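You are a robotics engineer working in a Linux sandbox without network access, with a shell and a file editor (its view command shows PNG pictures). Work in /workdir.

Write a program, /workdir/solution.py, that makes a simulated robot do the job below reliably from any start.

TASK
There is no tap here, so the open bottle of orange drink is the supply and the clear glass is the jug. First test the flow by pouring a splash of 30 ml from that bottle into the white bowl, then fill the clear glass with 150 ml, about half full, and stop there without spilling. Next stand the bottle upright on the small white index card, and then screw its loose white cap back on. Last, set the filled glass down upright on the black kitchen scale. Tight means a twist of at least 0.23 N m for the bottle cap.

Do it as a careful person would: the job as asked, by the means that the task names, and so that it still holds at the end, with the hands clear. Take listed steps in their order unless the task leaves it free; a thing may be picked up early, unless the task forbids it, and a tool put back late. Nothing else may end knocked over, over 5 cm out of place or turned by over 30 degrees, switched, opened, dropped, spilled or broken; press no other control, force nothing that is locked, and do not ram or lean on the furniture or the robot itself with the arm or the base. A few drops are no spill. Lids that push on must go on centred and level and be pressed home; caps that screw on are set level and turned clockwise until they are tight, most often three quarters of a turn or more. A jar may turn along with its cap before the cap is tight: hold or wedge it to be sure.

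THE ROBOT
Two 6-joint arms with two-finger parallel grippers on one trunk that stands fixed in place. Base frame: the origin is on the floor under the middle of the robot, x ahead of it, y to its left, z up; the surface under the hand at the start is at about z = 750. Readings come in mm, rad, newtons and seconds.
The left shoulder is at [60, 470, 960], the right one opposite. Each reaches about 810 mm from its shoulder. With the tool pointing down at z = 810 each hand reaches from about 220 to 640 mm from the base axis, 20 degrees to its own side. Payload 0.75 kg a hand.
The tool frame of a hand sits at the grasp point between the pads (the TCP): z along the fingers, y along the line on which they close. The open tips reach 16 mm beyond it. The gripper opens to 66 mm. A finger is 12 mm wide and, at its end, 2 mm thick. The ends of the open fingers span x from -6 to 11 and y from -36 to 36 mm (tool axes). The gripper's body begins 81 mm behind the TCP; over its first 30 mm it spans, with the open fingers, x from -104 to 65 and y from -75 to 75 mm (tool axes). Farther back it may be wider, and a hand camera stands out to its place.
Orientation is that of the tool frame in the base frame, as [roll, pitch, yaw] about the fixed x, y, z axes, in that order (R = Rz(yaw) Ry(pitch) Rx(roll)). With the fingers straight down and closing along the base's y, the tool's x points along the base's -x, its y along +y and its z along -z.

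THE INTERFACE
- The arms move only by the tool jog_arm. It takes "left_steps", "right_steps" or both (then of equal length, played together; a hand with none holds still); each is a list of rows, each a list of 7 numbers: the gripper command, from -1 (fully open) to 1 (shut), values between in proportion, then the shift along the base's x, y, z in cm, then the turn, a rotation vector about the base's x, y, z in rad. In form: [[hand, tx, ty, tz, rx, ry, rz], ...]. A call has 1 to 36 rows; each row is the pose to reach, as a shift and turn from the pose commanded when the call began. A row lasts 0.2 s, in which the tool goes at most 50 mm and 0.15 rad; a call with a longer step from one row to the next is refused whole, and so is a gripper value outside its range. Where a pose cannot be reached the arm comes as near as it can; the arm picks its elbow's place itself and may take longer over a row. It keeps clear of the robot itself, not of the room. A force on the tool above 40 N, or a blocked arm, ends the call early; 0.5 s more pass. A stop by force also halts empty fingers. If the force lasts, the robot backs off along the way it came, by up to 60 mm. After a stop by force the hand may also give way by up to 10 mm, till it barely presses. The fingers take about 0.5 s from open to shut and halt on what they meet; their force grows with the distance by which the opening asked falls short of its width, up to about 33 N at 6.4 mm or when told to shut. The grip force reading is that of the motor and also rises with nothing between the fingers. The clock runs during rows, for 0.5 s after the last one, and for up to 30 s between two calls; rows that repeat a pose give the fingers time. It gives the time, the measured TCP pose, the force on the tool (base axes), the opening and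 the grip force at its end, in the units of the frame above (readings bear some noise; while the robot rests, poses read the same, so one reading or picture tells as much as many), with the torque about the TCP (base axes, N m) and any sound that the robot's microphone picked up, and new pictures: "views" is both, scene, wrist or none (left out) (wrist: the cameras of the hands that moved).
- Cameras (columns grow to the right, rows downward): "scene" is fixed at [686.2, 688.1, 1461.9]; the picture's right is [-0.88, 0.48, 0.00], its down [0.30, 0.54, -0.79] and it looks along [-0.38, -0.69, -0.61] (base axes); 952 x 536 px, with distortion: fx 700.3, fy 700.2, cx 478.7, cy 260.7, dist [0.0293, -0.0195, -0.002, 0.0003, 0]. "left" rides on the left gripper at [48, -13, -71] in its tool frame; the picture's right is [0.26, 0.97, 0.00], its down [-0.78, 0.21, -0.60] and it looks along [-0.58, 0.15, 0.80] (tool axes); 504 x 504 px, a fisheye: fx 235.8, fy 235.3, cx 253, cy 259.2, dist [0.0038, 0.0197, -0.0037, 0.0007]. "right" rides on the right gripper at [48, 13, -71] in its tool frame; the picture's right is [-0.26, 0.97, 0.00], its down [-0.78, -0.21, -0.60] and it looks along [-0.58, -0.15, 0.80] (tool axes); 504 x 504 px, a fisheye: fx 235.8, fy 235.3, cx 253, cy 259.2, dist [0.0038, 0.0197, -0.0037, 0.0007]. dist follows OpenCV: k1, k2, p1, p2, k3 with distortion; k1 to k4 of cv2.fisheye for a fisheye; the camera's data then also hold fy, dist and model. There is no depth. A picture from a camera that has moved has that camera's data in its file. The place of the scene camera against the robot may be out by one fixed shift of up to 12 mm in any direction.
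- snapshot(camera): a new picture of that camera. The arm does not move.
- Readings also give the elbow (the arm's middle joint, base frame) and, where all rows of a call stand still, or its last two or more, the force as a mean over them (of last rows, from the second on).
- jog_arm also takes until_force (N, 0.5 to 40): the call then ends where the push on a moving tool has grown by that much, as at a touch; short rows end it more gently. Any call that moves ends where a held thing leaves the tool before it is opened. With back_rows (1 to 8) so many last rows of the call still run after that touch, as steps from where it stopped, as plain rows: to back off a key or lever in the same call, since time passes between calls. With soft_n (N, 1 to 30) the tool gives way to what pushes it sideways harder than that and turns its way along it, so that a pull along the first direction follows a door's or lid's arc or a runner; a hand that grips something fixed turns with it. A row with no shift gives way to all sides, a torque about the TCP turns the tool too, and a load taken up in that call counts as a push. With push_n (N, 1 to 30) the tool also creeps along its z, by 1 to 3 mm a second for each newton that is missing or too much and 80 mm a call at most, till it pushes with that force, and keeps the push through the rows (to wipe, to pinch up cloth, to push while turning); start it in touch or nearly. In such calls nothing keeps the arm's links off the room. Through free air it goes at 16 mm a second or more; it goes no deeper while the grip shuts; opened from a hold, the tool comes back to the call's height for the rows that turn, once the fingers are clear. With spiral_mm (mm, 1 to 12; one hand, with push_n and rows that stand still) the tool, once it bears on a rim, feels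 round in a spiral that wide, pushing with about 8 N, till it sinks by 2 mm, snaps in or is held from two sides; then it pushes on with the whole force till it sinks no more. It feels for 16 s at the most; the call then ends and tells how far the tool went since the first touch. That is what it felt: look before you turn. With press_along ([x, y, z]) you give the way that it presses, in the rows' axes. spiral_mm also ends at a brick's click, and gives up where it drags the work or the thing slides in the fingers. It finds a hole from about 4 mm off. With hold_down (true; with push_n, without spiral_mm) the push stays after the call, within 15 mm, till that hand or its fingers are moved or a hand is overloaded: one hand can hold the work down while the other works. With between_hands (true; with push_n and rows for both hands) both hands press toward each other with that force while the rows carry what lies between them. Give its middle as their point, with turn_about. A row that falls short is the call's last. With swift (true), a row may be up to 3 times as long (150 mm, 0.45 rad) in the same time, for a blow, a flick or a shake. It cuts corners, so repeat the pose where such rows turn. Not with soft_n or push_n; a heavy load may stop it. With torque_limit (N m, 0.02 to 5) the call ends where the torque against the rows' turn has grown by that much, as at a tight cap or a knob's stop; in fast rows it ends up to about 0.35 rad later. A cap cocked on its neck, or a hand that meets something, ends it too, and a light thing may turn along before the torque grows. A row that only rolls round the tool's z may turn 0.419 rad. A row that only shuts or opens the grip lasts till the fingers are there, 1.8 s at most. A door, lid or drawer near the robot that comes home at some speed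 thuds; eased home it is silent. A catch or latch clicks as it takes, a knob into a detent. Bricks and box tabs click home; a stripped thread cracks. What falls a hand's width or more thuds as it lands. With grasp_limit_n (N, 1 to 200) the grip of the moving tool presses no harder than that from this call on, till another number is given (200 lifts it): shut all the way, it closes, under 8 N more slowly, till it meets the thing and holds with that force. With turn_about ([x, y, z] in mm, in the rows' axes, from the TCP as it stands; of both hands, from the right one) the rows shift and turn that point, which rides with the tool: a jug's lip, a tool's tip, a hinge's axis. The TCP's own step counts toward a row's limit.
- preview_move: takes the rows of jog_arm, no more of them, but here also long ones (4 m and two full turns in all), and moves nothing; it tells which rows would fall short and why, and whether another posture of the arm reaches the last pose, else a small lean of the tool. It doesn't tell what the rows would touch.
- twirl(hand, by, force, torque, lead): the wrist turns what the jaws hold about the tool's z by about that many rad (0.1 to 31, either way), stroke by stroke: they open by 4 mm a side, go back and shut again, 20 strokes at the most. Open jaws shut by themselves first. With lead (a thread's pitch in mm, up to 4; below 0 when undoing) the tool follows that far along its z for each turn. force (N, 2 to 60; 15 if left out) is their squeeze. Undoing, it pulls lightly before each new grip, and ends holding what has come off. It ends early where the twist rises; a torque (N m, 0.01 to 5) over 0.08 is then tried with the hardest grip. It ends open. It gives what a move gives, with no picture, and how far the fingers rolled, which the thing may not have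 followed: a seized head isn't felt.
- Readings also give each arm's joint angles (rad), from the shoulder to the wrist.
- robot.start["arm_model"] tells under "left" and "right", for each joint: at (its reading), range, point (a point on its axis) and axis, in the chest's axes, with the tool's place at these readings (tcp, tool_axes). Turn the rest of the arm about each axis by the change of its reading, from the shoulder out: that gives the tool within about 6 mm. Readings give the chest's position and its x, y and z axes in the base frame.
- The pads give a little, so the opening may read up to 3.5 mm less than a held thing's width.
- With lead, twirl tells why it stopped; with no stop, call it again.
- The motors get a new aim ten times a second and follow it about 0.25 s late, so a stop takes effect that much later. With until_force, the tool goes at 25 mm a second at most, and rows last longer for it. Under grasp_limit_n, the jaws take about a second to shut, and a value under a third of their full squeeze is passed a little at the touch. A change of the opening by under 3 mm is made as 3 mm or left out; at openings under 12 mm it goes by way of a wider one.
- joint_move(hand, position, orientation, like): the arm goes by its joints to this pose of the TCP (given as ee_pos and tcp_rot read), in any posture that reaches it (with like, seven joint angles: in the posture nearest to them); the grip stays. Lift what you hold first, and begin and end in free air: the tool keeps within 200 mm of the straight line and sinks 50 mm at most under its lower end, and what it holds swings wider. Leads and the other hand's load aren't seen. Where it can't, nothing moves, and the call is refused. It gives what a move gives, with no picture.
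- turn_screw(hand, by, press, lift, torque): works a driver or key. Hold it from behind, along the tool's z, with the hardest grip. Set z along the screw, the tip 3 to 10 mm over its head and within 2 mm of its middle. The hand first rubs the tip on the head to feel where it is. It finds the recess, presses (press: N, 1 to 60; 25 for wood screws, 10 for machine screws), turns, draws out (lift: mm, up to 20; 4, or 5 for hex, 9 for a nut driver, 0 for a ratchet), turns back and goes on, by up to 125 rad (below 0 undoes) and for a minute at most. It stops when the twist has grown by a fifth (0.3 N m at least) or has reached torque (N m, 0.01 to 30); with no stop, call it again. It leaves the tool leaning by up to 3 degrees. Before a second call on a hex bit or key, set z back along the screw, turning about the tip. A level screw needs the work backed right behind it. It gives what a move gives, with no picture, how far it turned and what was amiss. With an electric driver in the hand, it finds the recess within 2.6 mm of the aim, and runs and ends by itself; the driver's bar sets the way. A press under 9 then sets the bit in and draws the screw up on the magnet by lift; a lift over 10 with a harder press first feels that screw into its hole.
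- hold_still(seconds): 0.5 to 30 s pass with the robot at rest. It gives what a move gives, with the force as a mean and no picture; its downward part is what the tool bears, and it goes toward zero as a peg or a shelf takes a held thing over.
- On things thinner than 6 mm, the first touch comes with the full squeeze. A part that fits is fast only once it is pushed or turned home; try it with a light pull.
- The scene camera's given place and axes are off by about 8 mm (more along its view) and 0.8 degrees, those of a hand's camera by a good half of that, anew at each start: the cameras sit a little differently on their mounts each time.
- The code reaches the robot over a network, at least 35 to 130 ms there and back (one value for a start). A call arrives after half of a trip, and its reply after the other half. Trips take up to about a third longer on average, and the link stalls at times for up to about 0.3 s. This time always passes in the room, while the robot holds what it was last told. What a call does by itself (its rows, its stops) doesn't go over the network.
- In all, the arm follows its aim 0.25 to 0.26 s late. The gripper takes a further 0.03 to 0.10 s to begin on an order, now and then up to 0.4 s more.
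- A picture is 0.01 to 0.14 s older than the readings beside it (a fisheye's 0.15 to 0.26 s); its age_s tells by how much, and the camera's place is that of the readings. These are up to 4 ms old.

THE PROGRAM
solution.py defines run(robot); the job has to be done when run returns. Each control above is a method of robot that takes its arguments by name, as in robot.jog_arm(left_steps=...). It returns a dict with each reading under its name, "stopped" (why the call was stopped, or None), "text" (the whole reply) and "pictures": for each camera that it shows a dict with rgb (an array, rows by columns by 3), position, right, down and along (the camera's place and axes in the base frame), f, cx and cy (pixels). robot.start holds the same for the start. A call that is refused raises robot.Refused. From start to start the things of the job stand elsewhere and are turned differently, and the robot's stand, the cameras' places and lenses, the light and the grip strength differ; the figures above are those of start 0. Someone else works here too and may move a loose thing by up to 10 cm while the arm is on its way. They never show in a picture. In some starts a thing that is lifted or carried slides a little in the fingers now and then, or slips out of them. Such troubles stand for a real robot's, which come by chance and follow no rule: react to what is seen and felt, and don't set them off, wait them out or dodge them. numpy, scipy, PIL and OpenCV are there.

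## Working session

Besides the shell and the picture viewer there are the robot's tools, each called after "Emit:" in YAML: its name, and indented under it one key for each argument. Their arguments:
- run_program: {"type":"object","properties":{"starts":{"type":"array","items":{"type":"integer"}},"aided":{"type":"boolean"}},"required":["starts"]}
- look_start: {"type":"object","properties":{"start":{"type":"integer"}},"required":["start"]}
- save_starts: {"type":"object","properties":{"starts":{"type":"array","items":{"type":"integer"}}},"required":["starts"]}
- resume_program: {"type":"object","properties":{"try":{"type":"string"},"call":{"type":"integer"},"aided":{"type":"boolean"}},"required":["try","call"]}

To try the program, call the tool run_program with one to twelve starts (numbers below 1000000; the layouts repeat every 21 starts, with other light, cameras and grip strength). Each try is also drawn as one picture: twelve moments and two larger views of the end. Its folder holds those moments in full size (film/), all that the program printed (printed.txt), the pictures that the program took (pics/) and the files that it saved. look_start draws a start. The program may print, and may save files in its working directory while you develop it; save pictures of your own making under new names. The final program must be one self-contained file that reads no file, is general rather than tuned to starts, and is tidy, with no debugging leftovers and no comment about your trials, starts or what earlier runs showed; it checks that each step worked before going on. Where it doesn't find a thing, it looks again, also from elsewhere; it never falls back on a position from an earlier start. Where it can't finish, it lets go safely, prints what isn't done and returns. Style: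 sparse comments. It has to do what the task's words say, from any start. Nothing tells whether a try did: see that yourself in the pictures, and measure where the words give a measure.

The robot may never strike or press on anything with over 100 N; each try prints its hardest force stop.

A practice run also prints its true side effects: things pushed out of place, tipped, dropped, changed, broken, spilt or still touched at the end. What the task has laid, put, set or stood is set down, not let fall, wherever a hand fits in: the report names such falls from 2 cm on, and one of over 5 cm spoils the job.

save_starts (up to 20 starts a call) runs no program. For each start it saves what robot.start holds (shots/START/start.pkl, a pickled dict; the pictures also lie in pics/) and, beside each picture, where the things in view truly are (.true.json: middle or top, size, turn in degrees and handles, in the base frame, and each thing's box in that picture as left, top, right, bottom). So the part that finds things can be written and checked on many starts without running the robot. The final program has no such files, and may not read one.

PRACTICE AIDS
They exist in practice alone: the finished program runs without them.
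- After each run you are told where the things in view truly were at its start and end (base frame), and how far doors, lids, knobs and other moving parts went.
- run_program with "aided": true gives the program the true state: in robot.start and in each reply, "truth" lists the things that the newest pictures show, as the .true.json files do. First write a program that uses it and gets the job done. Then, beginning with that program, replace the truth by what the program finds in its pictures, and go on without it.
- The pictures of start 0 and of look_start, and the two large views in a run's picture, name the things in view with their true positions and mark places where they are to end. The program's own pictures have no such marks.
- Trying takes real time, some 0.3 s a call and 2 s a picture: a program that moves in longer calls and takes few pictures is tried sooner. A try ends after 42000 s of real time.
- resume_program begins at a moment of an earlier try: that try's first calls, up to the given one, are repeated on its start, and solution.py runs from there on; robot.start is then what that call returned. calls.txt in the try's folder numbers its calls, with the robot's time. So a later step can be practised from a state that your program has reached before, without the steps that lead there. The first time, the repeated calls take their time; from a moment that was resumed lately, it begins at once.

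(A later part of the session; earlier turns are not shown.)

```bash
cd /workdir; cat src/c_pour.py
```

```text
class Spout:
    """The mouth of the bottle in the left hand, over a vessel. The bottle tilts to the hand's right, about the fingers' length.

    Offsets are (ahead, left, up) from over the vessel's middle.
    """

    READY, LAST = 1.15, 1.75
    BESIDE = (-25, 25, 0)
    LOOKOUTS = (-45, 60, 10), (-20, 60, 10), BESIDE, (-45, 130, 40), (25, 60, 40), (-45, -10, 40), (-105, 60, 40), (40, 120, 40)
    LAG, GLANCE = 0.9, 0.17

    def __init__(self, hold, shape, place):
        self.hold, self.arm, self.shape = hold, hold.arm, shape
        self.place, self.up, self.yaw = place, UP, 0.0
        self.over = (-12, 14, -12) if shape is BOWL else (14, 10, 0)
        self.face()

    @property
    def tilt(self):
        return float(np.arccos(self.arm.R @ self.hold.axis @ self.up))

    def pose(self, tilt, offset):
        """The hand's pose, high enough for the bottle's foot to clear everything."""
        hold, level = self.hold, tool(self.yaw, 0.06, np.pi)
        R = tilt_to(self.up) @ rot(heading(self.yaw) * tilt) @ tilt_to(level @ hold.axis).T @ level
        rise = max(92 + 232 * np.cos(tilt) + 35.5 * np.sin(tilt), 150)
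        mouth = self.place + rot_z(self.yaw) @ offset + (rise - self.shape.height) * UP
        return mouth - R @ (hold.point + 17 * hold.axis), R

    def room(self, offset):
        """How much room the bottle's foot, the hand's body and the wrist have to the robot's stand and in the arm's reach."""
        p, R = self.pose(self.READY, offset)
        foot, body = p + R @ (self.hold.point - 187 * self.hold.axis), p + R @ [-104, 0, -96]
        reach = self.arm.reach(p, R)
        return min(foot[0] - 225, span(body, self.arm.shoulder) - 135, reach - 165, Arm.EASY_REACH - reach)

    def face(self):
        def room(yaw):
            self.yaw = yaw
            return min(self.room(self.BESIDE), self.room(self.over), 30)

        self.yaw = max(self.arm.bearing(self.place) + np.arange(0.4, 1.3, 0.05), key=room)

    def checked(self, stopped):
        if stopped:
            raise Trouble(f'the left arm was stopped: {stopped}')

    def sweep(self, tilt, offset, step=0.06):
        start = self.tilt
        path = [start + (tilt - start) * u for u in ease(int(abs(tilt - start) / step) + 1)]
        self.checked(self.arm.follow([self.arm.inverse(*self.pose(angle, offset)) for angle in path]))

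    def roll(self, *angles):
        """Tilt by the last joint alone, a row for each angle."""
        self.checked(self.arm.send([self.arm.aim + [0, 0, 0, 0, 0, self.arm.side * angle] for angle in angles]))

    def locate(self, radius):
        """Much of the vessel is hidden, so a poor fit counts only where the vessel is expected."""
        seen = self.hold.view(*BOTTLE_RINGS).find(self.shape, self.place, radius)
        if not seen or seen.score < (0.44 if span(seen.level, self.place) < 35 else 0.55):
            return False
        self.place, self.up = seen.level, seen.up
        return True

    def arrive(self):
        """Come to the side of the vessel, from which it can be seen. If it is not there, look from all round."""
        for offset in self.LOOKOUTS:
            if offset is self.BESIDE or self.room(offset) > 0:
                if self.tilt < 0.5:
                    self.arm.line(*self.pose(0, offset), step=22, turn=0.06, within=8)
                    self.sweep(self.READY, offset)
                self.arm.line(*self.pose(self.READY, offset), step=16, within=8)
                if self.locate(130):
                    return self.face()
        raise Trouble(f'the {self.shape.name} was not found')

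    def aim(self):
        """Bring the mouth over the vessel; gives whether the vessel is still there."""
        for _ in range(4):
            self.arm.line(*self.pose(self.READY, self.BESIDE), step=14, turn=0.03, within=3)
            if not self.locate(25):
                return False
            if span(self.pose(self.READY, self.BESIDE)[0], self.arm.p) < 6:
                break
        self.arm.line(*self.pose(self.READY, self.over), step=10, turn=0.03, within=2.5)
        return True

    def pour(self, gauge):
        """Pour until the gauge shows its target; gives whether it does."""
        self.sweep(gauge.START, self.over, 0.035)
        amount = gauge()
        for attempt in range(4):
            if amount > gauge.TARGET - gauge.SLACK or self.tilt > self.LAST - 0.15:
                break
            if attempt:
                self.roll(0.05, 0.085, 0.1)
            self.run_to(gauge)
            self.roll(-0.06, -0.095, -0.11, -0.11, -0.11, -0.11)
            amount = (gauge() + gauge()) / 2
        return amount > gauge.TARGET - gauge.SLACK

    def run_to(self, gauge):
        """Tilt on while the flow is too weak, and end when what is under way will make up the target."""
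        history, clock, glances = [], self.arm.bot.state['t'], 0
        for _ in range(400):
            clock, glances = clock + self.GLANCE, glances + 1
            history.append((clock, gauge()))
            recent = np.array([entry for entry in history if entry[0] > clock - gauge.MEMORY])
            if len(recent) < 2:
                continue
            flow, amount = np.polyfit(recent[:, 0] - clock, recent[:, 1], 1)
            missing = gauge.TARGET - amount
            if missing < np.clip(flow, 0, 20) * self.LAG or self.tilt > self.LAST:
                return
            if glances >= 2 and flow < np.clip(missing / 4, 2.5, gauge.FLOW):
                self.roll(gauge.STEP if missing > 60 else 0.011)
                clock, glances = self.arm.bot.state['t'], 0

    def leave(self):
        """Turn the bottle upright again, even if it slides meanwhile."""
        if self.arm.opening > 25 and self.tilt > 0.3:
            width, self.arm.held_width = self.arm.held_width, 25.0
            self.sweep(0, self.over)
            self.arm.held_width = width


class BowlGauge:
    """The deeper the pool in the white bowl, the less blue comes back from its floor. Gives ml."""

    TARGET, SLACK, FLOW = 30, 8, 2.5
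    START, STEP, MEMORY = 1.345, 0.011, 1.25
    FLOOR = np.vstack([circle(radius, -60, 3 * radius, None, 0).points for radius in range(3, 32, 2)])
    WALL = np.vstack([circle(radius, z, 120, None, 0).points for radius, z in ((68, -12), (65, -21), (62, -29))])

    def __init__(self):
        self.spout, self.dry = None, None

    def colours(self, view, points):
        pixels = view.standing(self.spout.place, self.spout.up, points)
        pixels = pixels[view.sample(view.clear, pixels) > 0]
        red, blue = (view.sample(view.rgb[..., channel], pixels) + 2 for channel in (0, 2))
        if len(red) < 40:
            raise Trouble('the inside of the bowl cannot be seen')
        return red, np.log(red / blue)

    def __call__(self):
        view = self.spout.hold.view(*BOTTLE_RINGS)
        (wall_red, wall), (floor_red, floor) = self.colours(view, self.WALL), self.colours(view, self.FLOOR)
        lit = 0.45 * min(np.percentile(wall_red, 80), floor_red.max())
        tint = floor[floor_red > lit].mean() - np.median(wall[wall_red > lit])
        self.dry = tint if self.dry is None else min(self.dry, tint)
        return 52 * (tint - self.dry) + 52 * (tint - self.dry) ** 2


class GlassGauge:
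    """The right camera looks at the glass from the side. The drink's width gives the scale, the rim the zero. Gives ml."""

    TARGET, SLACK, FLOW = 150, 12, 20
    START, STEP, MEMORY = 1.385, 0.023, 2.4
    DEPTHS, ACROSS = np.arange(18, 76, 0.5), np.arange(-60, 60, 0.5)
    WALL = np.array([[-36 * heading(angle) - UP * depth for angle in np.linspace(-0.8, 0.8, 17)] for depth in DEPTHS])
    LEAST = 40

    def __init__(self, eye, place, up):
        view = eye.look()
        place = view.tcp + tilt_to(up) @ (place - view.tcp)
        rim = view.held(GLASS, place, up, 0.01)
        self.eye, self.rim, self.widths = eye, rim.place if rim.score > 0.3 else place, []
        self.frame = tilt_to(up) @ rot_z(np.arctan2(*(self.rim - view.centre)[1::-1]))

    def redness(self, view, points):
        pixels = view.project(self.rim + points @ self.frame.T)
        red, green = (view.sample(view.rgb[..., channel], pixels) + 4 for channel in (0, 1))
        return np.median((red - green) / (red + green), 1)

    def __call__(self):
        view = self.eye.look()
        redness = self.redness(view, self.WALL)
        clear, full = np.median(redness[:30]), redness.max()
        if full - clear < 0.22:
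            return self.LEAST
        depth = self.DEPTHS[np.argmax(redness > (clear + full) / 2)]
        if depth < 58:
            band = np.array([[(0, y, -depth - below) for below in range(3, 16)] for y in self.ACROSS])
            drink = np.cumsum(np.clip(self.redness(view, band) - clear, 0, 0.35) - 0.14)
            self.widths.append(np.clip(0.5 * (np.argmax(drink) - np.argmin(drink[:np.argmax(drink) + 1])), 60, 85))
        return max(150 + 4.07 * (41.3 - depth * 72 / np.median(self.widths[-15:] or 72)), self.LEAST)
```

```bash
cd /workdir; cat src/b_vision.py
```

```text
Edge = namedtuple('Edge', 'points tangents layer contrast width')
Shape = namedtuple('Shape', 'name outline size height yaws')
Seen = namedtuple('Seen', 'place up yaw score level')


def circle(radius, z, count, layer, contrast, width=0.0):
    """With a width, a line that is brighter than both sides; without, an area that is brighter than what is round it.

    A negative contrast means darker.
    """
    a = np.pi * (2 * np.arange(count) + 1) / count
    return Edge(np.c_[radius * np.cos(a), radius * np.sin(a), 0 * a + z], np.c_[-np.sin(a), np.cos(a), 0 * a], layer, contrast, width)


def strokes(ends, count, layer, contrast):
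    """Straight edges, each given by its two ends, with the area on their left."""
    u = (np.arange(count)[:, None] + 0.5) / count
    ends = np.array(ends, float)
    points = [a + (b - a) * u for a, b in ends]
    tangents = [(b - a) / np.linalg.norm(b - a) + 0 * u for a, b in ends]
    return Edge(np.vstack(points), np.vstack(tangents), layer, contrast, 0.0)


def rectangle(x, y, corner, count, layer, contrast):
    a, b = x - corner, y - corner
    ends = [[(x, -b, 0), (x, b, 0)], [(a, y, 0), (-a, y, 0)], [(-x, b, 0), (-x, -b, 0)], [(-a, -y, 0), (a, -y, 0)]]
    return strokes(ends, count, layer, contrast)


def flanks(radius, low, high, away, count, layer, contrast):
    """The two sides of an upright cylinder, seen from so far along -x."""
    x = -radius * min(radius / away, 0.9)
    y = np.sqrt(radius ** 2 - x ** 2)
    return strokes([[(x, -y, low), (x, -y, high)], [(x, y, high), (x, y, low)]], count, layer, contrast)


def bottle_outline(away):
    """The pale ring on the neck, the label's upper edge, its sides, its orange band and the drink near the foot."""
    return [circle(19.4, 0, 40, 'white', 0.08, 4.0), circle(35, -49.5, 28, 'any', 0.13), flanks(35, -78, -54, away, 4, 'any', 0.13),
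            flanks(35, -99, -87, away, 4, 'drink', 0.12), flanks(35, -175, -150, away, 5, 'drink', 0.12)]


BOTTLE = Shape('bottle', bottle_outline, 18, 187, None)
CAPPED = BOTTLE._replace(outline=lambda away: [circle(20.0, 21.5, 36, 'any', 0.13), *bottle_outline(away)[1:]])
BOTTLE_RINGS = (22, 0), (36, -44), (36, -187)
NECK = Shape('neck', lambda away: bottle_outline(away)[:1], 20, 187, [0])
CAP = Shape('cap', lambda away: [circle(20.0, 0, 36, 'white', 0.18)], 20, 15, [0])
BOWL = Shape('bowl', lambda away: [circle(74.5, 0, 48, 'white', 0.2)], 75, 68, [0])
GLASS = Shape('glass', lambda away: [circle(37.5, 0, 56, 'bright', -0.08, 2.0)], 30, 92, [0])
CARD = Shape('card', lambda away: [rectangle(63.5, 38, 4, 10, 'white', 0.2)], 55, 2, np.arange(20) * np.pi / 20)
SCALE = Shape('scale', lambda away: [rectangle(85, 110, 22, 12, 'bright', -0.2)], 100, 18, np.arange(20) * np.pi / 20)


class View:
    """One picture of a hand's camera."""

    def __init__(self, picture, centre, axes, tcp=None, hidden=()):
        self.lens, self.centre, self.axes, self.tcp = picture, centre, axes, tcp
        self.rgb = cv2.GaussianBlur(picture['rgb'].astype(np.float32), (0, 0), 0.6)
        red, green, blue = cv2.split(self.rgb)
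        self.layers = {'white': self.rgb.min(2) + 8, 'bright': self.rgb.max(2) + 8, 'pale': (blue + 8) / (red + 8),
                       'drink': 0.25 + np.clip((red - green) / (red + green + 16), 0.1, 0.6)}
        rows, columns = red.shape
        self.clear = np.zeros((rows, columns), np.uint8)
        cv2.circle(self.clear, (columns // 2, rows // 2), int(0.495 * columns), 1, -1)
        self.clear[[0, -1]] = self.clear[:, [0, -1]] = 0
        for corners in hidden:
            cv2.fillPoly(self.clear, [self.project(corners).round().astype(np.int32)], 0)
        self.clear = cv2.erode(self.clear, np.ones((5, 5), np.uint8))

    def hide(self, place, up, *rings):
        """Leave out what lies behind a round thing, given by the radii and heights of its rings."""
        points = np.vstack([circle(radius, z, 24, None, 0).points for radius, z in rings]) @ tilt_to(up).T + place
        cv2.fillPoly(self.clear, [cv2.convexHull(self.project(points).round().astype(np.int32))], 0)
        return self

    def project(self, points):
        x, y, z = np.moveaxis((points - self.centre) @ self.axes, -1, 0)
        radius = np.hypot(x, y) + 1e-9
        angle = np.arctan2(radius, z)
        scale = angle * np.polyval([*self.lens['dist'][::-1], 1], np.minimum(angle, 1.4) ** 2) / radius
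        return np.stack([self.lens['cx'] + self.lens['f'] * scale * x, self.lens['cy'] + self.lens['fy'] * scale * y], -1)

    def standing(self, place, up, points):
        """The pixels of points on a thing at this levelled place."""
        return self.project(self.tcp + (place + points - self.tcp) @ tilt_to(up).T)

    def sample(self, layer, pixels):
        flat = pixels.reshape(-1, 2)
        values = map_coordinates(layer, [flat[:, 1], flat[:, 0]], order=int(layer.dtype != np.uint8), mode='nearest')
        return values.reshape(pixels.shape[:-1])

    def whiteness(self, place, radius):
        return np.median(self.sample(self.layers['white'], self.project(place + circle(radius, 0, 36, None, 0).points)))

    def trace(self, points, tangents):
        """Pixels of an outline's points, and the directions to its area."""
        pixels = self.project(points)
        along = self.project(points + 0.5 * tangents) - pixels
        return pixels, along[..., ::-1] * [1, -1] / np.linalg.norm(along, axis=-1, keepdims=True)

    def gap(self, edge, distance):
        return 1.3 + 0.62 * edge.width * self.lens['f'] / distance

    def response(self, edge, gap, read):
        """1 where the picture shows this edge with its usual contrast; read(layer, k) reads k pixels inward."""
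        def contrast(a, b):
            return (a - b) / (a + b) / edge.contrast

        if edge.layer == 'any':
            value = np.hypot(*(contrast(read(self.layers[name], gap), read(self.layers[name], -gap)) for name in ('bright', 'pale')))
            return np.minimum(value, value ** 0.3)
        layer = self.layers[edge.layer]
        inside, outside = read(layer, gap), read(layer, -gap)
        if not edge.width:
            return contrast(inside, outside)
        middle = sum(read(layer, k * (gap - 1.3)) for k in (-0.7, -0.25, 0.25, 0.7)) / 4
        sides = np.stack([contrast(middle, inside), contrast(middle, outside)])
        return 0.75 * sides.min(0) + 0.25 * sides.max(0)

    def across(self, edge, pixels, inward, gap):
        return self.response(edge, gap, lambda layer, k: self.sample(layer, pixels + k * inward))

    def candidates(self, shape, near, radius):
        """The likeliest places and turns of a thing that stands on the table; the first two lie close to near."""
        near = at(near, TABLE + shape.height)
        distance = np.linalg.norm(near - self.centre)
        step = max(0.13 * shape.size, 2.2 * distance / self.lens['f'])
        sight = (near - self.centre) / distance
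        frame = tilt_to(sight)
        across, depths = np.arange(-radius - 25, radius + 25, step), np.arange(-radius - 25, radius + 25, 0.07 * distance)
        places = near + np.stack(np.meshgrid(across, across, depths), -1).reshape(-1, 3) @ frame.T
        slack = 20 + 0.06 * np.hypot(*(places - self.centre).T[:2])
        places = places[(np.hypot(*(places - near).T[:2]) < radius + 0.04 * distance) & (np.abs(places[:, 2] - near[2]) < slack)]
        places = places[np.linalg.norm(places - self.centre, axis=1) > 0.5 * distance]
        if not len(places):
            return []
        facing = np.arctan2(*(places - self.centre).T[1::-1])
        edges = shape.outline(span(near, self.centre))[:2 if distance < 220 else None]
        maps = [self.edge_maps(edge, distance, int(round(0.6 * step * self.lens['f'] / distance))) for edge in edges]
        best, turns = np.zeros(len(places)), np.zeros(len(places))
        for yaw in [facing] if shape.yaws is None else [np.full(1, yaw) for yaw in shape.yaws]:
            spin, total, seen = Rotation.from_euler('z', yaw).as_matrix().transpose(0, 2, 1), 0.0, 0.0
            for edge, stack in zip(edges, maps):
                pixels, inward = self.trace(places[:, None] + edge.points[::2] @ spin, edge.tangents[::2] @ spin)
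                u, v = np.moveaxis(np.clip(pixels.round().astype(int), 0, np.array(self.clear.shape[::-1]) - 1), -1, 0)
                sector = np.round(np.arctan2(inward[..., 1], inward[..., 0]) * len(stack) / (2 * np.pi)).astype(int)
                total = total + (stack[sector % len(stack), v, u] * self.clear[v, u]).sum(1)
                seen = seen + (0.4 + 0.6 * self.clear[v, u]).sum(1)
            turns = np.where(total / seen > best, yaw, turns)
            best = np.maximum(best, total / seen)
        found, pixels = [], self.project(places)
        for within in [35] * 2 + [np.inf] * 6:
            i = int(np.argmax(best * (np.hypot(*(places - near).T[:2]) < within)))
            if best[i] > 0.2:
                found.append((places[i], turns[i]))
            best[np.linalg.norm(pixels - pixels[i], axis=1) < 0.22 * shape.size * self.lens['f'] / distance] = 0
        return found

    def edge_maps(self, edge, distance, slack):
        gap, maps = self.gap(edge, distance) + 0.4, []
        for angle in np.arange(16) * np.pi / 8:
            def read(layer, k):
                return cv2.warpAffine(layer, np.c_[np.eye(2), -k * heading(angle)[:2]], layer.shape[::-1],
                                      borderMode=cv2.BORDER_REPLICATE)

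            maps.append(cv2.dilate(np.clip(self.response(edge, gap, read), 0, 1), np.ones((2 * slack + 1, 2 * slack + 1), np.uint8)))
        return np.array(maps)

    def settle(self, edges, posed, start, spread, ranges):
        """Fit the numbers that place some edges; posed(numbers, points) gives the points in the base frame."""
        numbers, spread = np.array(start, float), np.array(spread, float)
        points = np.vstack([edge.points for edge in edges])
        for reach in ranges:
            offsets = np.arange(-reach, reach + 0.01, 0.25)
            targets, normals, strength, visible = [], [], [], []
            for edge in edges:
                here = posed(numbers, edge.points)
                pixels, inward = self.trace(here, posed(numbers, edge.points + edge.tangents) - here)
                gap = self.gap(edge, np.linalg.norm(here - self.centre, axis=1))[:, None, None]
                value = self.across(edge, pixels[:, None] + offsets[:, None] * inward[:, None], inward[:, None], gap)
                pick = np.argmax(value * (1 - 0.3 * (offsets / reach) ** 2), 1)
                targets.append(pixels + offsets[pick, None] * inward)
                normals.append(inward)
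                strength.append(np.clip(value[np.arange(len(pick)), pick], 0, 1))
                visible.append(self.sample(self.clear, pixels))
            targets, normals, strength, visible = map(np.concatenate, (targets, normals, strength, visible))

            def misses(trial):
                return ((self.project(posed(trial, points)) - targets) * normals).sum(1)

            for _ in range(4):
                miss = misses(numbers)
                weight = strength * visible / 0.9 / np.sqrt(1 + (miss / (0.25 * reach + 0.3)) ** 2)
                slopes = np.array([(misses(numbers + 1e-4 * row) - miss) * 1e4 for row in np.diag(spread)]).T
                matrix = np.vstack([slopes * weight[:, None], np.eye(len(spread))])
                numbers -= spread * np.linalg.lstsq(matrix, np.r_[miss * weight, numbers / spread], rcond=None)[0]
        support = strength * visible * (np.abs(misses(numbers)) < 0.8 * ranges[-1])
        return numbers, float(support.sum() / (0.25 + 0.75 * visible).sum())

    def refine(self, shape, place, yaw):
        """Fit a standing thing, allowing for the camera being tilted against its readings."""
        def posed(numbers, points):
            spot = at(place[:2] + numbers[:2], TABLE + shape.height + numbers[2])
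            turn = np.arctan2(*(spot - self.centre)[1::-1]) if shape.yaws is None else yaw + numbers[5]
            return self.centre + (points @ rot_z(turn).T + spot - self.centre) @ rot([*numbers[3:5], 0]).T

        size = shape.size * self.lens['f'] / np.linalg.norm(place - self.centre)
        ranges = [round(max(k * size, least)) for k, least in ((0.16, 4), (0.1, 3), (0.05, 2), (0.03, 2))]
        start = [0, 0, place[2] - TABLE - shape.height, 0, 0, 0]
        free = shape.yaws is not None and len(shape.yaws) > 1
        edges = shape.outline(span(place, self.centre))
        numbers, score = self.settle(edges, posed, start, [300, 300, 8, 0.045, 0.045, 1 if free else 1e-3], ranges)
        found, tilt = posed(numbers, np.zeros((1, 3)))[0], rot([*numbers[3:5], 0])
        distance = np.linalg.norm(found - self.centre)
        odd = (numbers[2] / (18 + 0.04 * distance)) ** 4 + (np.hypot(*numbers[3:5]) / 0.2) ** 4
        odd += (np.linalg.norm(found - place) / (0.4 * distance)) ** 4
        if shape.name == 'cap' and distance > 170:
            top = self.sample(self.layers['white'], self.project(posed(numbers, np.vstack([k * edges[0].points for k in (0.2, 0.45, 0.7)]))))
            odd += (top.std() / top.mean() / 0.2) ** 4
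        return Seen(found, tilt[:, 2], yaw + numbers[5], score / (1 + odd), self.tcp + tilt.T @ (found - self.tcp))

    def find(self, shape, near, radius):
        fits = [self.refine(shape, *candidate) for candidate in self.candidates(shape, near, radius)]
        best = max(fits, key=lambda fit: fit.score + 0.08 * (span(fit.level, near) < 35), default=None)
        return best and self.polish(shape, best, near, radius + 40)

    def polish(self, shape, best, near, radius):
        for shift in np.vstack([np.eye(3), -np.eye(3)]) * 0.25 * shape.size:
            fit = self.refine(shape, best.place + shift, best.yaw)
            if fit.score > best.score + 0.02 and span(fit.place, near) < radius:
                best = fit
        return best

    def held(self, shape, place, up, lean, rise=8.0):
        """Fit a thing near the hand that is about at this place, give or take rise, and leans from up by about lean."""
        ahead = place - self.centre - up * ((place - self.centre) @ up)
        away = np.linalg.norm(ahead)
        frame = np.stack([ahead / away, np.cross(up, ahead / away), up], 1)

        def posed(numbers, points):
            return place + numbers[:3] + points @ (frame @ rot([*numbers[3:], 0])).T

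        fits = [self.settle(shape.outline(away), posed, [*shift, 0, 0], [8, 8, rise, lean, lean], [9, 6, 4, 3, 2])
                for shift in np.vstack([np.zeros(3), 5 * frame.T, -5 * frame.T, -10 * up, -15 * up])]
        numbers, score = max(fits, key=lambda fit: fit[1])
        return Seen(place + numbers[:3], frame @ rot([*numbers[3:], 0])[:, 2], 0.0, score, place + numbers[:3])


class Eye:
    """A hand's camera. It finds its true place on the hand from the outline of the fingers."""

    def __init__(self, arm):
        self.arm = arm
        picture = arm.bot.state['pictures'][arm.name]
        self.place = arm.R.T @ (np.array(picture['position']) - arm.p)
        self.axes = arm.R.T @ np.array([picture['right'], picture['down'], picture['along']], float).T
        self.given = self.place, self.axes
        self.backlit = [picture['rgb']]

    def finger(self, side, top, inner):
        """The corners of a fingertip, and points so far back along its two outer edges."""
        y = self.arm.opening / 2
        upper, lower = np.array([11, side * (y + 1.25), 16]), np.array([1, side * y, 16])
        return (upper + np.outer(top, [0.193, 0.457 * side, -1]), lower + np.outer(inner, [-0.364, 0.1 * side, -1]))

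    def calibrate(self, picture):
        self.backlit.append(picture['rgb'])
        view, ends = View({**picture, 'rgb': np.max(self.backlit, 0)}, *self.given), []
        for side in (-1, 1):
            top, inner = self.finger(side, [2, 24], [36, 2, 0])
            ends += [pair[::-side] for pair in (inner[:2], inner[2] + [[2, 0, 0], [8, 0, 0]], top)]
        edge = strokes(ends, 10, 'bright', -0.25)
        grid = np.arange(-15, 15.1, 1.5)
        shifts = np.stack(np.meshgrid(grid, grid, grid[::2]), -1).reshape(-1, 3)
        pixels, inward = view.trace(edge.points[::2] - shifts[:, None], edge.tangents[::2])
        shift = shifts[np.argmax(np.clip(view.across(edge, pixels, inward, 2.5), 0, 2).mean(1))]
        numbers, score = view.settle([edge], lambda k, points: view.centre + (points - k[:3] - view.centre) @ rot(k[3:]),
                                     [*shift, 0, 0, 0], [6, 6, 6, 0.005, 0.005, 0.005], [5, 3, 2])
        if score > 0.7:
            self.place, self.axes = view.centre + numbers[:3], rot(numbers[3:]) @ view.axes
        return score

    def view(self, picture):
        arm = self.arm
        if len(self.backlit) < 4 and arm.opening > 64:
            self.calibrate(picture)
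        p, R, hidden = arm.p, arm.R, []
        for side in (-1, 1):
            top, inner = self.finger(side, np.linspace(80, 0, 9), np.linspace(0, 95, 9))
            hidden.append(p + np.vstack([top, inner, [-10, 150 * side, -80]]) @ R.T)
        return View(picture, p + R @ self.place, R @ self.axes, p, hidden)

    def look(self):
        return self.view(self.arm.bot.call('snapshot', camera=self.arm.name)['pictures'][self.arm.name])


class Hold:
    """How a round thing sits in a hand: the middle of its top ring and its axis, in the tool's frame."""

    def __init__(self, eye, shape, place, up):
        arm = self.arm = eye.arm
        self.eye, self.shape, self.origin = eye, shape, (arm.p, arm.R)
        self.point, self.axis = arm.R.T @ (place - arm.p), arm.R.T @ up
        self.seen = self.inspect()
        self.first, self.up = self.point, arm.R @ self.axis

    @property
    def place(self):
        return self.arm.p + self.arm.R @ self.point

    @property
    def slide(self):
        return float((self.first - self.point) @ self.axis)

    def inspect(self, view=None):
        arm = self.arm
        seen = (view or self.eye.look()).held(self.shape, self.place, arm.R @ self.axis, 0.08 if self.shape.name == 'bottle' else 0.03)
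        if seen.score > 0.42:
            axis = arm.R.T @ seen.up
            axis[1] *= self.shape is GLASS or self.shape.name == 'bottle' and abs(axis[1]) > 0.07
            self.point, self.axis = arm.R.T @ (seen.place - arm.p), axis / np.linalg.norm(axis)
        return seen.score > 0.42

    def view(self, *rings):
        """A new picture without the held thing, whose shape is given as for View.hide."""
        return self.eye.look().hide(self.place, self.arm.R @ self.axis, *rings)

    def upright(self, R, up=None):
        """The orientation near this one in which the thing is as upright as it stood, or along up."""
        up = rot_z(rotvec(R @ self.origin[1].T)[2]) @ self.up if up is None else up
        return Rotation.align_vectors([up], [R @ self.axis])[0].as_matrix() @ R
```

```bash
cd /workdir; for f in harness log f6 f7 f8 f5 fake fakepour build; do echo "#### $f"; cat dev/$f.py; done
```

```text
#### harness


# ---- dev harness
import builtins, pickle, signal, time, traceback
_LOG = open('log.txt', 'w'); CALLS = []; TRUTH = {}; T0 = time.time(); TAG = ['']
def log(*a): builtins.print(*[np.round(x, 1) if isinstance(x, np.ndarray) else round(x, 2) if isinstance(x, float) else x for x in a], file=_LOG, flush=True)
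def _truth(r):
    for t in r.get('truth') or []:
        if t['centre'][0] < 720 or t['name'] not in ('sports drink bottle', 'bottle cap'): TRUTH[t['name']] = t
_call = Bot.call
def _logged(self, control, **a):
    r = _call(self, control, **a); _truth(r)
    e = {k: v for k, v in self.state.items() if k not in ('pictures', 'text', 'arm_model', 'truth')}
    e.update(control=control, wall=time.time() - T0, tag=TAG[0], truth={k: dict(v) for k, v in TRUTH.items()}, aim={x.name: x.aim.copy() for x in (self.left, self.right)},
             args={k: v for k, v in a.items() if 'steps' not in k}, stopped=r.get('stopped'),
             pictures={c: {k: (cv2.imencode('.png', v)[1] if k == 'rgb' else v) for k, v in p.items()} for c, p in (r.get('pictures') or {}).items()})
    pickle.dump(e, _DUMP); _DUMP.flush()
    if r.get('stopped'): log('STOP', self.state['t'], TAG[0], r['stopped'][:110])
    return r
_DUMP = open('calls.pkl', 'wb'); Bot.call = _logged
NAMES = dict(bottle='sports drink bottle', cap='bottle cap', card='index card', bowl='cereal bowl', glass='tumbler', scale='kitchen scale')
def true(n): return np.array(TRUTH[NAMES[n]]['centre'], float)
def told(*ns): return ' '.join(f"{n}{[int(v) for v in t['centre']]}y{t['yaw']:.0f}t{t.get('tilt')}".replace(' ', '') for n in ns for t in [TRUTH.get(NAMES[n])] if t)
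def show(arm, tag, *ns): log(tag, arm.bot.state['t'], arm.name[0], arm.p, 'F', np.round(arm.read('ft_force')).astype(int).tolist(), 'Tz', float(arm.read('wrist_torque') @ arm.R[:, 2]), 'g', arm.opening, told(*ns))
def shot(bot, cam, tag): TAG[0] = tag; r = bot.call('snapshot', camera=cam); TAG[0] = ''; return r
class Watchdog(BaseException): pass
def _alarm(*a): raise Watchdog()
def watched(fn, robot, minutes):
    pickle.dump({k: v for k, v in robot.start.items()}, open('start.pkl', 'wb'))
    signal.signal(signal.SIGALRM, _alarm); signal.alarm(int(minutes * 60)); _truth(robot.start)
    try: fn(robot)
    except BaseException: log(traceback.format_exc()[-900:]); builtins.print('ended by exception')
    log('real minutes', (time.time() - T0) / 60)
#### log

def _wrap(cls, name):
    f = getattr(cls, name)
    def g(self, *a, **k):
        old = TAG[0]; TAG[0] = name
        try: return f(self, *a, **k)
        finally: TAG[0] = old
    setattr(cls, name, g)
for _n in ('survey', 'take_bottle', 'hoist_bottle', 'put_back', 'stand_bottle', 'onto_card', 'take_cap', 'hold_bottle', 'seat_cap', 'tighten_cap', 'take_glass', 'onto_scale', 'weigh_glass', 'pour', 'hands_off', 'cap_bottle', 'watch_glass', 'draw_card'):
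    if hasattr(Job, _n): _wrap(Job, _n)
_find = View.find
def _lfind(self, shape, near, radius):
    s = _find(self, shape, near, radius)
    log('  find', TAG[0], shape.name, *(['none'] if s is None else [s.score, s.level, 'up', np.degrees(s.up[:2]), 'd', span(s.level, near)]))
    return s
View.find = _lfind
_held = View.held
def _lheld(self, shape, place, up, lean, *a):
    s = _held(self, shape, place, up, lean, *a); R = self.R
    log('  held', TAG[0], shape.name, s.score, 'at', R.T @ (s.place - self.tcp), 'axis', np.degrees(R.T @ s.up))
    return s
View.held = _lheld
_view = Eye.view
def _lview(self, picture):
    v = _view(self, picture); v.R = self.arm.R; return v
Eye.view = _lview
for _n in ('set_opening', 'lower', 'stretch', 'hoist', 'pick_up'):
    def _mk(name, f):
        def g(self, *a, **k):
            r = f(self, *a, **k); show(self, f'{name}{[round(float(x)) for x in a if isinstance(x, (int, float))]} {r if name == "lower" else ""}', *WATCH); return r
        return g
    setattr(Arm, _n, _mk(_n, getattr(Arm, _n)))
WATCH = ['bottle']

_on = Job.over_neck
def _lon(self, R):
    z = _on(self, R); log('  ring-cap', z - self.hold.place, 'true', true('bottle') + [0, 0, 77.5] - true('cap')); return z
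Job.over_neck = _lon
_on2 = Job.neck_under
def _lon2(self, neck, up):
    d = _on2(self, neck, up); R = self.right.R; ah = np.cross(R[:, 1], UP); F = np.array([ah, R[:, 1]]); h = self.hold
    log('  neck_under moved', F @ (d - neck), 'miss', F @ (d - h.place + 15 * R @ h.axis), 'true', F @ (true('bottle') - true('cap')), 'z', h.place[2], told('cap', 'bottle')); return d
Job.neck_under = _lon2
_rx = Arm.relax
def _lrx(self):
    _rx(self)
    if TAG[0] == 'seat_cap':
        R = self.R; F = np.array([np.cross(R[:, 1], UP), R[:, 1]]); log('  relaxed z', JOB[0].hold.place[2], 'true', F @ (true('bottle') - true('cap')), told('cap', 'bottle'))
Arm.relax = _lrx
_dc = Job.draw_card
def _ldc(self):
    a, ya = true('card'), TRUTH[NAMES['card']]['yaw']; far = span(self.place['card'], self.left.shoulder); _dc(self)
    log('DRAW far', far, 'true', span(a, self.left.shoulder), '->', span(true('card'), self.left.shoulder), 'moved', true('card') - a, 'yaw', TRUTH[NAMES['card']]['yaw'] - ya)
Job.draw_card = _ldc
_oc = Job.on_card
def _loc(self):
    s = _oc(self); log('  on_card', s, self.place['bottle'] - self.place['card'], 'true', true('bottle') - true('card')); return s
Job.on_card = _loc
_tc = Job.turn_cap; _tw = Job.twist; TW = []
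def _ltw(self):
    t = _tw(self); TW.append(f"{self.turned:.2f}:{t:.2f}({-self.left.read('wrist_torque')[2]:.2f})"); return t
Job.twist = _ltw
def _ltc(self, pose, stroke):
    TW.clear(); r = _tc(self, pose, stroke)
    log('STROKE', r, 'of', stroke, *TW, 'left', self.left.opening, 'F', self.right.read('ft_force'), told('bottle', 'cap')); return r
Job.turn_cap = _ltc
_send = Arm.send
def _lsend(self, aims, **o):
    r = _send(self, aims, **o)
    if r and 'would meet' in r: log('SHORT', TAG[0], r)
    return r
Arm.send = _lsend
_ti = Trouble.__init__
def _lti(self, *a): log('TROUBLE', type(self).__name__, TAG[0], *a); _ti(self, *a)
Trouble.__init__ = _lti
JOB = []; NCALL = []
_c2 = Bot.call
def _c3(self, control, **a): NCALL.append(0); return _c2(self, control, **a)
Bot.call = _c3
_si = Spout.__init__
def _lsi(self, *a): _si(self, *a); JOB[0].sp = self
Spout.__init__ = _lsi
def _gauged(cls):
    f = cls.__call__
    def g(self):
        old = TAG[0]; TAG[0] = 'G' + cls.__name__[0]; v = f(self); TAG[0] = old; sp = JOB[0].sp; t = TRUTH.get(NAMES['bottle'], {})
        log('  gauge', cls.__name__[0], len(NCALL) - 1, sp.arm.bot.state['t'], 'ml', float(v), 'tilt', np.degrees(sp.tilt), t.get('tilt'), 'g', sp.arm.opening, 'wall', round(time.time() - T0)); return v
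    cls.__call__ = g
_gauged(BowlGauge); _gauged(GlassGauge)
def steps(robot, before=None):
    j = Job(robot); JOB[:] = [j]
    for (name, step), watch in zip(j.steps(), (['bottle'], ['bottle', 'card'], ['bottle', 'cap'], ['glass'])):
        WATCH[:] = watch; step(); log('DID', name, j.bot.state['t'], told(*NAMES))
        if 'card' in name: log('STOOD spot', j.spot_on_card() - j.place['card'], 'to_left', j.to_left)
    return j
#### f6
# dry run: tilt to 70 deg only; in some starts the left hand lets go after the first stroke
def _dry(self, gauge):
    TAG[0] = 'dry'; self.sweep(1.21, self.over, 0.035); gauge(); self.arm.send([self.arm.aim] * 15); gauge();
    shot(self.arm.bot, 'scene', 'dryscene'); TAG[0] = 'pour'
    log('DRY', self.shape.name, 'point', self.hold.point, 'axis', np.degrees(self.hold.axis), 'g', self.arm.opening, 'q', self.arm.q, told('bottle', self.shape.name))
    JOB[0].bottle_weight += 0.01 * gauge.TARGET
    return True
Spout.pour = _dry
_tc3 = Job.turn_cap
def _force(self, pose, stroke):
    first = self.turned == 0; r = _tc3(self, pose, stroke)
    if first and int(self.bot.robot.start['left_ee_pos'][0]) % 3 == 0: log('FORCED release'); self.left.release()
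    return r
Job.turn_cap = _force
def go(robot): steps(robot)
def run(robot): watched(go, robot, 45)
#### f7
def go(robot): steps(robot)
def run(robot): watched(go, robot, 170)
#### f8
# seat trials with an injected bias; the vessel's score from the pouring pose
BIAS = [np.zeros(2)]
def _biased(name):
    f = getattr(Job, name)
    def g(self, *a):
        R = self.right.R; b = BIAS[0][0] * np.cross(R[:, 1], UP) + BIAS[0][1] * R[:, 1]
        if name == 'neck_under': return f(self, a[0] - b, a[1]) + b
        return f(self, *a) + b
    setattr(Job, name, g)
_biased('over_neck'); _biased('neck_under')
_sc = Job.seat_cap; _N = [0]
def _trials(self, R):
    arm = self.right
    for b in ([(4, 0), (-4, 0), (0, 2), (1, -2)] if not _N[0] else []) + [(0, 0)]:
        _N[0] += 1; BIAS[0] = np.array(b, float); n = len(NCALL); log('TRIAL', b)
        try: _sc(self, R); log('SEATED', b, len(NCALL) - n, told('cap', 'bottle'))
        except Slid:
            log('NOT SEATED', b, told('cap', 'bottle'))
            if b == (0, 0): raise
        if b != (0, 0):
            self.bottle = BOTTLE; arm.line(arm.p + UP * 12, step=3, within=6); arm.line(arm.p + UP * 30, step=8, within=6)
Job.seat_cap = _trials
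_aim = Spout.aim
def _laim(self):
    r = _aim(self); old = TAG[0]; TAG[0] = 'over'; self.hold.view(*BOTTLE_RINGS).find(self.shape, self.place, 25); TAG[0] = old; return r
Spout.aim = _laim
#### f5
def weigh(j):
    L, Rr, hold = j.left, j.right, j.hold; TAG[0] = 'weigh'; S = true('scale'); hold.inspect()
    R = hold.upright(j.side_on(L, at(S, 950))[1]); L.line(at(S - R @ hold.point, j.CARRY), R)
    yaw = Rr.bearing(S) + 0.25; Rr.travel(Rr.inverse(at(S - heading(yaw) * 170, 930), tool(yaw, 0.8)))
    z = hold.origin[0][2] + 18 + hold.slide; L.held_width = None; L.line(at(L.p, z + 14), step=14); L.lower(z - 35); load = L.load; L.release(46)
    L.send([L.aim] * 5); shot(j.bot, 'right', 'WEIGH'); TAG[0] = 'weigh'
    yaw += 0.55; Rr.line(at(S - heading(yaw) * 190, 930), tool(yaw, 0.8), within=12); shot(j.bot, 'right', 'WEIGH2'); TAG[0] = 'weigh'; Rr.park()
    for k in range(4):
        seen = hold.eye.look().held(BOTTLE, hold.place, L.R @ hold.axis, 0.08) if not k else hold.eye.look().find(BOTTLE._replace(height=205), hold.place, 40)
        L.line(seen.place + UP * 1.5 - 9 * L.R[:, 2], step=6, within=2); p0 = L.p
        L.set_opening(0); hold.point = np.array([-2., 0, 9]); L.held_width, L.load = 34.8, load
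        try: L.pick_up(42); break
        except Lost: L.release(); L.line(p0 - 40 * L.R[:, 2]); hold.point = np.array([-2., 0, 49])
    L.line(at(L.p, j.CARRY), step=15); hold.inspect()
def _gauged(cls):
    f = cls.__call__
    def g(self):
        old = TAG[0]; TAG[0] = 'G' + cls.__name__[0]; v = f(self); TAG[0] = old; sp = JOB[0].sp; t = TRUTH[NAMES['bottle']]
        log('  gauge', cls.__name__[0], len(NCALL), sp.arm.bot.state['t'], 'ml', float(v), 'tilt', np.degrees(sp.tilt), t['tilt'], 'unseen', sp.unseen, 'place', sp.place, 'g', sp.arm.opening, 'wall', round(time.time() - T0)); return v
    cls.__call__ = g
_gauged(BowlGauge); _gauged(GlassGauge); JOB = []; NCALL = []
_c2 = Bot.call
def _c3(self, control, **a): NCALL.append(0); return _c2(self, control, **a)
Bot.call = _c3
_pi = Job.pour_into
def _lpi(self, sp, *order):
    self.sp = sp; TAG[0] = 'pour'
    if sp.shape is BOWL and not NW: NW.append(1); weigh(self); TAG[0] = 'pour'
    _pi(self, sp, *order); log('POURED', sp.shape.name, told('bottle', 'bowl', 'glass')); shot(self.bot, 'scene', 'poured'); TAG[0] = 'pour'
    sp.sweep(0, (90, 90)); weigh(self); TAG[0] = 'pour'
    if sp.shape is GLASS: self.left.line(*sp.pose(0, 90), within=10)
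Job.pour_into = _lpi; NW = []
_on2 = Job.off_neck
def _lon2(self):
    d = _on2(self); log('  off_neck', d, 'true', true('bottle') - true('cap') + [0, 0, 77.5], told('cap')); return d
Job.off_neck = _lon2
def go(robot):
    j = Job(robot); L, Rr = j.left, j.right; JOB[:] = [j]; NW.clear()
    Rr.park(); j.pour(); log(told(*NAMES))
    j.survey([CARD, CAP], [Rr, L])
    j.stand_bottle(); log('STOOD', told('bottle', 'card'), 'spot', j.spot_on_card() - j.place['card'], 'miss', true('bottle') - true('card') - j.spot_on_card() + j.place['card'], 'L', span(true('bottle'), L.shoulder), 'to_left', j.to_left)
    WATCH[:] = ['bottle', 'cap']
    j.cap_bottle(); log('CAPPED', told('bottle', 'cap', 'card'))
    WATCH[:] = ['glass']
    j.survey([SCALE], [L, Rr]); j.weigh_glass(); shot(j.bot, 'left', 'WEIGH'); log('WEIGHED', told('glass', 'scale')); L.park()
def run(robot): watched(go, robot, 150)
#### fake
# perfect stand-in (kinematics + fake vision) for offline checks; run from tmp/
exec(open('/workdir/solution.py').read())
import json,glob,sys
def things(n):
    out={}
    for m in (n,(n+21)%42):
      for f in glob.glob(f'/workdir/shots/{m}/pics/*.true.json'):
        for t in json.load(open(f))['things']:
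            if t['centre'][0]<720: out.setdefault(t['name'],t)
    return out
HALF=dict(bottle=85,cap=7.5,card=1,bowl=34,glass=46,scale=9)
class Fake:
    Refused=KeyError
    def __init__(s,n):
        s.start=pickle.load(open(f'/workdir/shots/{n}/start.pkl','rb')); T=things(n); b=Bot(s); s.arms=dict(left=b.left,right=b.right)
        s.top={k:np.array(T[v]['centre'],float)+UP*HALF[k] for k,v in NAMES.items()}; s.yaw={k:np.radians(T[v]['yaw']) for k,v in NAMES.items()}; s.ax={k:UP for k in NAMES}
        s.q={h:a.q for h,a in s.arms.items()}; s.cmd={h:a.forward(a.q)[:2] for h,a in s.arms.items()}; s.t=0; s.w=dict(left=66.,right=66.); s.att={}; s.turn=0; s.worst={}; s.start['truth']=s.rep()['truth']; s.said=set()
    def rep(s,stop=None):
        r={'t':s.t,'stopped':stop,'text':'','truth':[dict(name=v,centre=(s.top[k]-s.ax[k]*HALF[k]).tolist(),yaw=np.degrees(s.yaw[k]),tilt=0,foot_top_z=0) for k,v in NAMES.items()]}
        for h,q in s.q.items(): r.update({f'{h}_joint angles':np.insert(q,2,0),f'{h}_grip_width':s.w[h],f'{h}_ft_force':[0,0,0],f'{h}_wrist_torque':np.array([0,0,.05+.45*(s.turn>4.71)])*(1 if h=='right' else -1)})
        return r
    def say(s,*a):
        if a[:3] not in s.said: s.said.add(a[:3]); print('  !!',*a,[f.name for f in traceback.extract_stack() if f.name not in ('g','say','to','jog_arm','call','_logged','send','_lsend','follow','<module>','go','carry')])
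    def to(s,h,p,R):
        a=s.arms[h]; q=a.inverse(p,R)+[0,.025,.006,0,.003,0]; q=q+a.yielding(q,a.load); p,R,_=a.forward(q)
        tip=p+R@[11,0,16]
        if tip[2]<752 and s.w[h]<5:
            q=a.inverse(p+UP*(752-tip[2]),R); p,R,_=a.forward(q)
            if getattr(s,'tip',None) is not None: s.top['card']=s.top['card']+at(tip-s.tip,0)
            s.tip=tip
        else: s.tip=None
        if h in s.att:
            k,pt,ax=s.att[h]; c=p+R@pt; c0=s.top[k]
            floor={'bottle':937+18*(span(c,s.top['scale'])<80),'glass':842+18*(span(c,s.top['scale'])<80),'cap':s.top['bottle'][2]+(23 if span(c,s.top['bottle'])<2.5 or c0[2]<s.top['bottle'][2]+30 else 32) if span(c,s.top['bottle'])<20 else 765}[k]
            if c[2]<floor and (R@ax)[2]>.9: q=a.inverse(p+UP*(floor-c[2]),R); p,R,_=a.forward(q)
            s.top[k],s.ax[k]=p+R@pt,R@ax
            if k=='bottle':
                if (s.top[k]-187*s.ax[k])[0]<222 or span(p+R@[-104,0,-96],a.shoulder)<130: s.say(TAG[0],'stand',round((s.top[k]-187*s.ax[k])[0]),round(span(p+R@[-104,0,-96],a.shoulder)))
                for o,r,z in (('glass',40,842),('bowl',75,818),('scale',120,768)):
                    for d in range(0,190,20):
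                        c=s.top[k]-s.ax[k]*d; rr=18 if d<10 else 36; e=s.ax[k][2]
                        if span(c,s.top[o])<r+rr and c[2]-rr*np.sqrt(max(1-e*e,0))-7*e<z+3 and (o!='scale' or TAG[0] not in ('put_back','take_bottle','onto_card','weigh')): s.say(TAG[0],'bottle near',o,c.round())
        if np.abs(q-s.q[h]).max()>.6 or np.any(q<a.LOW-.05) or np.any(q>a.HIGH+.05) or a.reach(p,R)>(596 if h=='left' and p[1]<0 else 570): s.say(TAG[0],h,'range',q.round(2),np.abs(q-s.q[h]).max().round(2),round(a.reach(p,R)))
        s.q[h]=q; held=s.att.get(h,[0])[0]
        gaps=[(round(a.room(p,R,s.top[k],r,z)),k[:2]) for k,r,z in (('bottle',36,905),('glass',40,842),('bowl',75,818)) if k!=held and not (k=='glass' and 'glass' in TAG[0] or k=='glass' and TAG[0]=='onto_scale' or k=='bottle' and h=='left' and span(p,s.top[k])<70)]
        o=s.arms['left' if h=='right' else 'right']; po,Ro,_=o.forward(s.q[o.name]); gaps.append((round(a.room_to(p,R,po,Ro)),'hands'))
        s.worst[TAG[0]]=min(s.worst.get(TAG[0],(999,'')),*gaps)
    def grip(s,h,g):
        p,R,_=s.arms[h].forward(s.q[h]); w=33*(1-g)
        for k,width,near in (('cap',40,np.linalg.norm(s.top['cap']-p)<20),('bottle',34.8,np.linalg.norm(s.top['bottle']-p)<14),('cone',52,np.linalg.norm(s.top['bottle']-p)<45 and h=='left'),('glass',2,abs(span(s.top['glass'],p)-38)<10 and p[2]<s.top['glass'][2])):
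            if h in s.att: k=s.att[h][0]; width=s.w[h]; near=True
            if near and w<width:
                s.w[h]=width
                if h not in s.att and k!='cone': s.att[h]=k,R.T@(s.top[k]-p),R.T@s.ax[k]
                return
        s.w[h]=w; s.att.pop(h,None)
    def joint_move(s,hand,position,orientation,like): s.cmd[hand]=np.array(position),Rotation.from_euler('xyz',orientation).as_matrix(); s.to(hand,*s.cmd[hand]); return s.rep()
    def jog_arm(s,**a):
        for h in s.q:
            p0,R0=s.cmd[h]
            for r in a.get(h+'_steps',[]):
                s.grip(h,r[0]); last=s.cmd[h][1]; s.cmd[h]=p0+10*np.array(r[1:4]),rot(r[4:])@R0; s.to(h,*s.cmd[h]); s.t+=.2
                if TAG[0]=='tighten_cap' and h in s.att: s.turn-=rotvec(s.cmd[h][1]@last.T)[2]
        s.t+=.5; return s.rep()
    def snapshot(s,camera): return s.rep()
    def hold_still(s,seconds): s.t+=seconds; return s.rep()
class FV:
    def hide(s,*a): return s
    def whiteness(s,*a): return 200
    def find(s,shape,*a): k='bottle' if shape.name=='neck' else shape.name; return Seen(F.top[k].copy(),F.ax[k].copy(),F.yaw[k],.95,F.top[k].copy())
    refine=polish=held=find
Eye.look=lambda s:FV()
import os
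if os.path.exists('/workdir/dev/fakepour.py'): exec(open('/workdir/dev/fakepour.py').read())
for n in map(int,sys.argv[1:]):
    F=Fake(n); TRUTH.clear(); _truth(F.start)
    try: go(F)
    except Exception as x: print('EXC',repr(x)[:90],[f.name for f in traceback.extract_tb(x.__traceback__)][-3:])
    print(n,round(F.t),'turn %.2f'%F.turn,*[f'{k[:8]}:{v[0]}{v[1]}' for k,v in F.worst.items() if v[0]<14])
#### fakepour
# first-order flow model for the stand-in
FV.tcp=property(lambda s:np.zeros(3)); FV.centre=np.zeros(3)
def _flow(s,dt):
    if not hasattr(s,'ml'): s.ml=dict(bowl=0.,glass=0.); s.hist=[(0,dict(s.ml))]
    th=np.degrees(np.arccos(np.clip(s.ax['bottle'][2],-1,1)))
    for _ in range(10):
        ex=(th-ONSET)*21-sum(s.ml.values()); k='bowl' if span(s.top['bottle'],s.top['bowl'])<60 else 'glass'
        s.ml[k]+=max(ex,0)/3.5*dt/10
    s.clock=getattr(s,'clock',0)+dt; s.hist.append((s.clock,dict(s.ml)))
_jog=Fake.jog_arm
def _j(s,**a):
    _flow(s,.3); s.t+=.3; key=[k for k in a if 'steps' in k][0]; r=None
    if key=='left_steps' and s.ax['bottle'][2]<.5:
        p0,R0=s.cmd['left']
        for row in a[key]: s.cmd['left']=p0,R0; _jog(s,left_steps=[row]); s.t-=.5; _flow(s,.2)
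        s.t+=.5; _flow(s,.5); return s.rep()
    return _jog(s,**a)
Fake.jog_arm=_j; ONSET=float(os.environ.get('ONSET',79))
def _seen(k):
    _flow(F,.17); F.t+=.17
    return [m for t,m in F.hist if t<=F.clock-.3][-1][k]+np.random.randn()*.4
BowlGauge.__call__=lambda s:_seen('bowl'); GlassGauge.__call__=lambda s:max(_seen('glass'),40)
_go=go
def go(r):
    _go(r)
    if hasattr(F,'ml'): print([round(v) for v in F.ml.values()],'wet s',round(sum(b[0]-a[0] for a,b in zip(F.hist,F.hist[1:]) if a[1]!=b[1])),end=' ')
#### build
import sys,glob
parts=sorted(glob.glob('/workdir/src/*.py'))
s='\n\n'.join(open(f).read() for f in parts)
if len(sys.argv)>1: s+=open('/workdir/dev/harness.py').read()+''.join(open(f).read() for f in sys.argv[1:])
compile(s,'solution.py','exec'); open('/workdir/solution.py','w').write(s); print(len(s.split('\n')),'lines')
```

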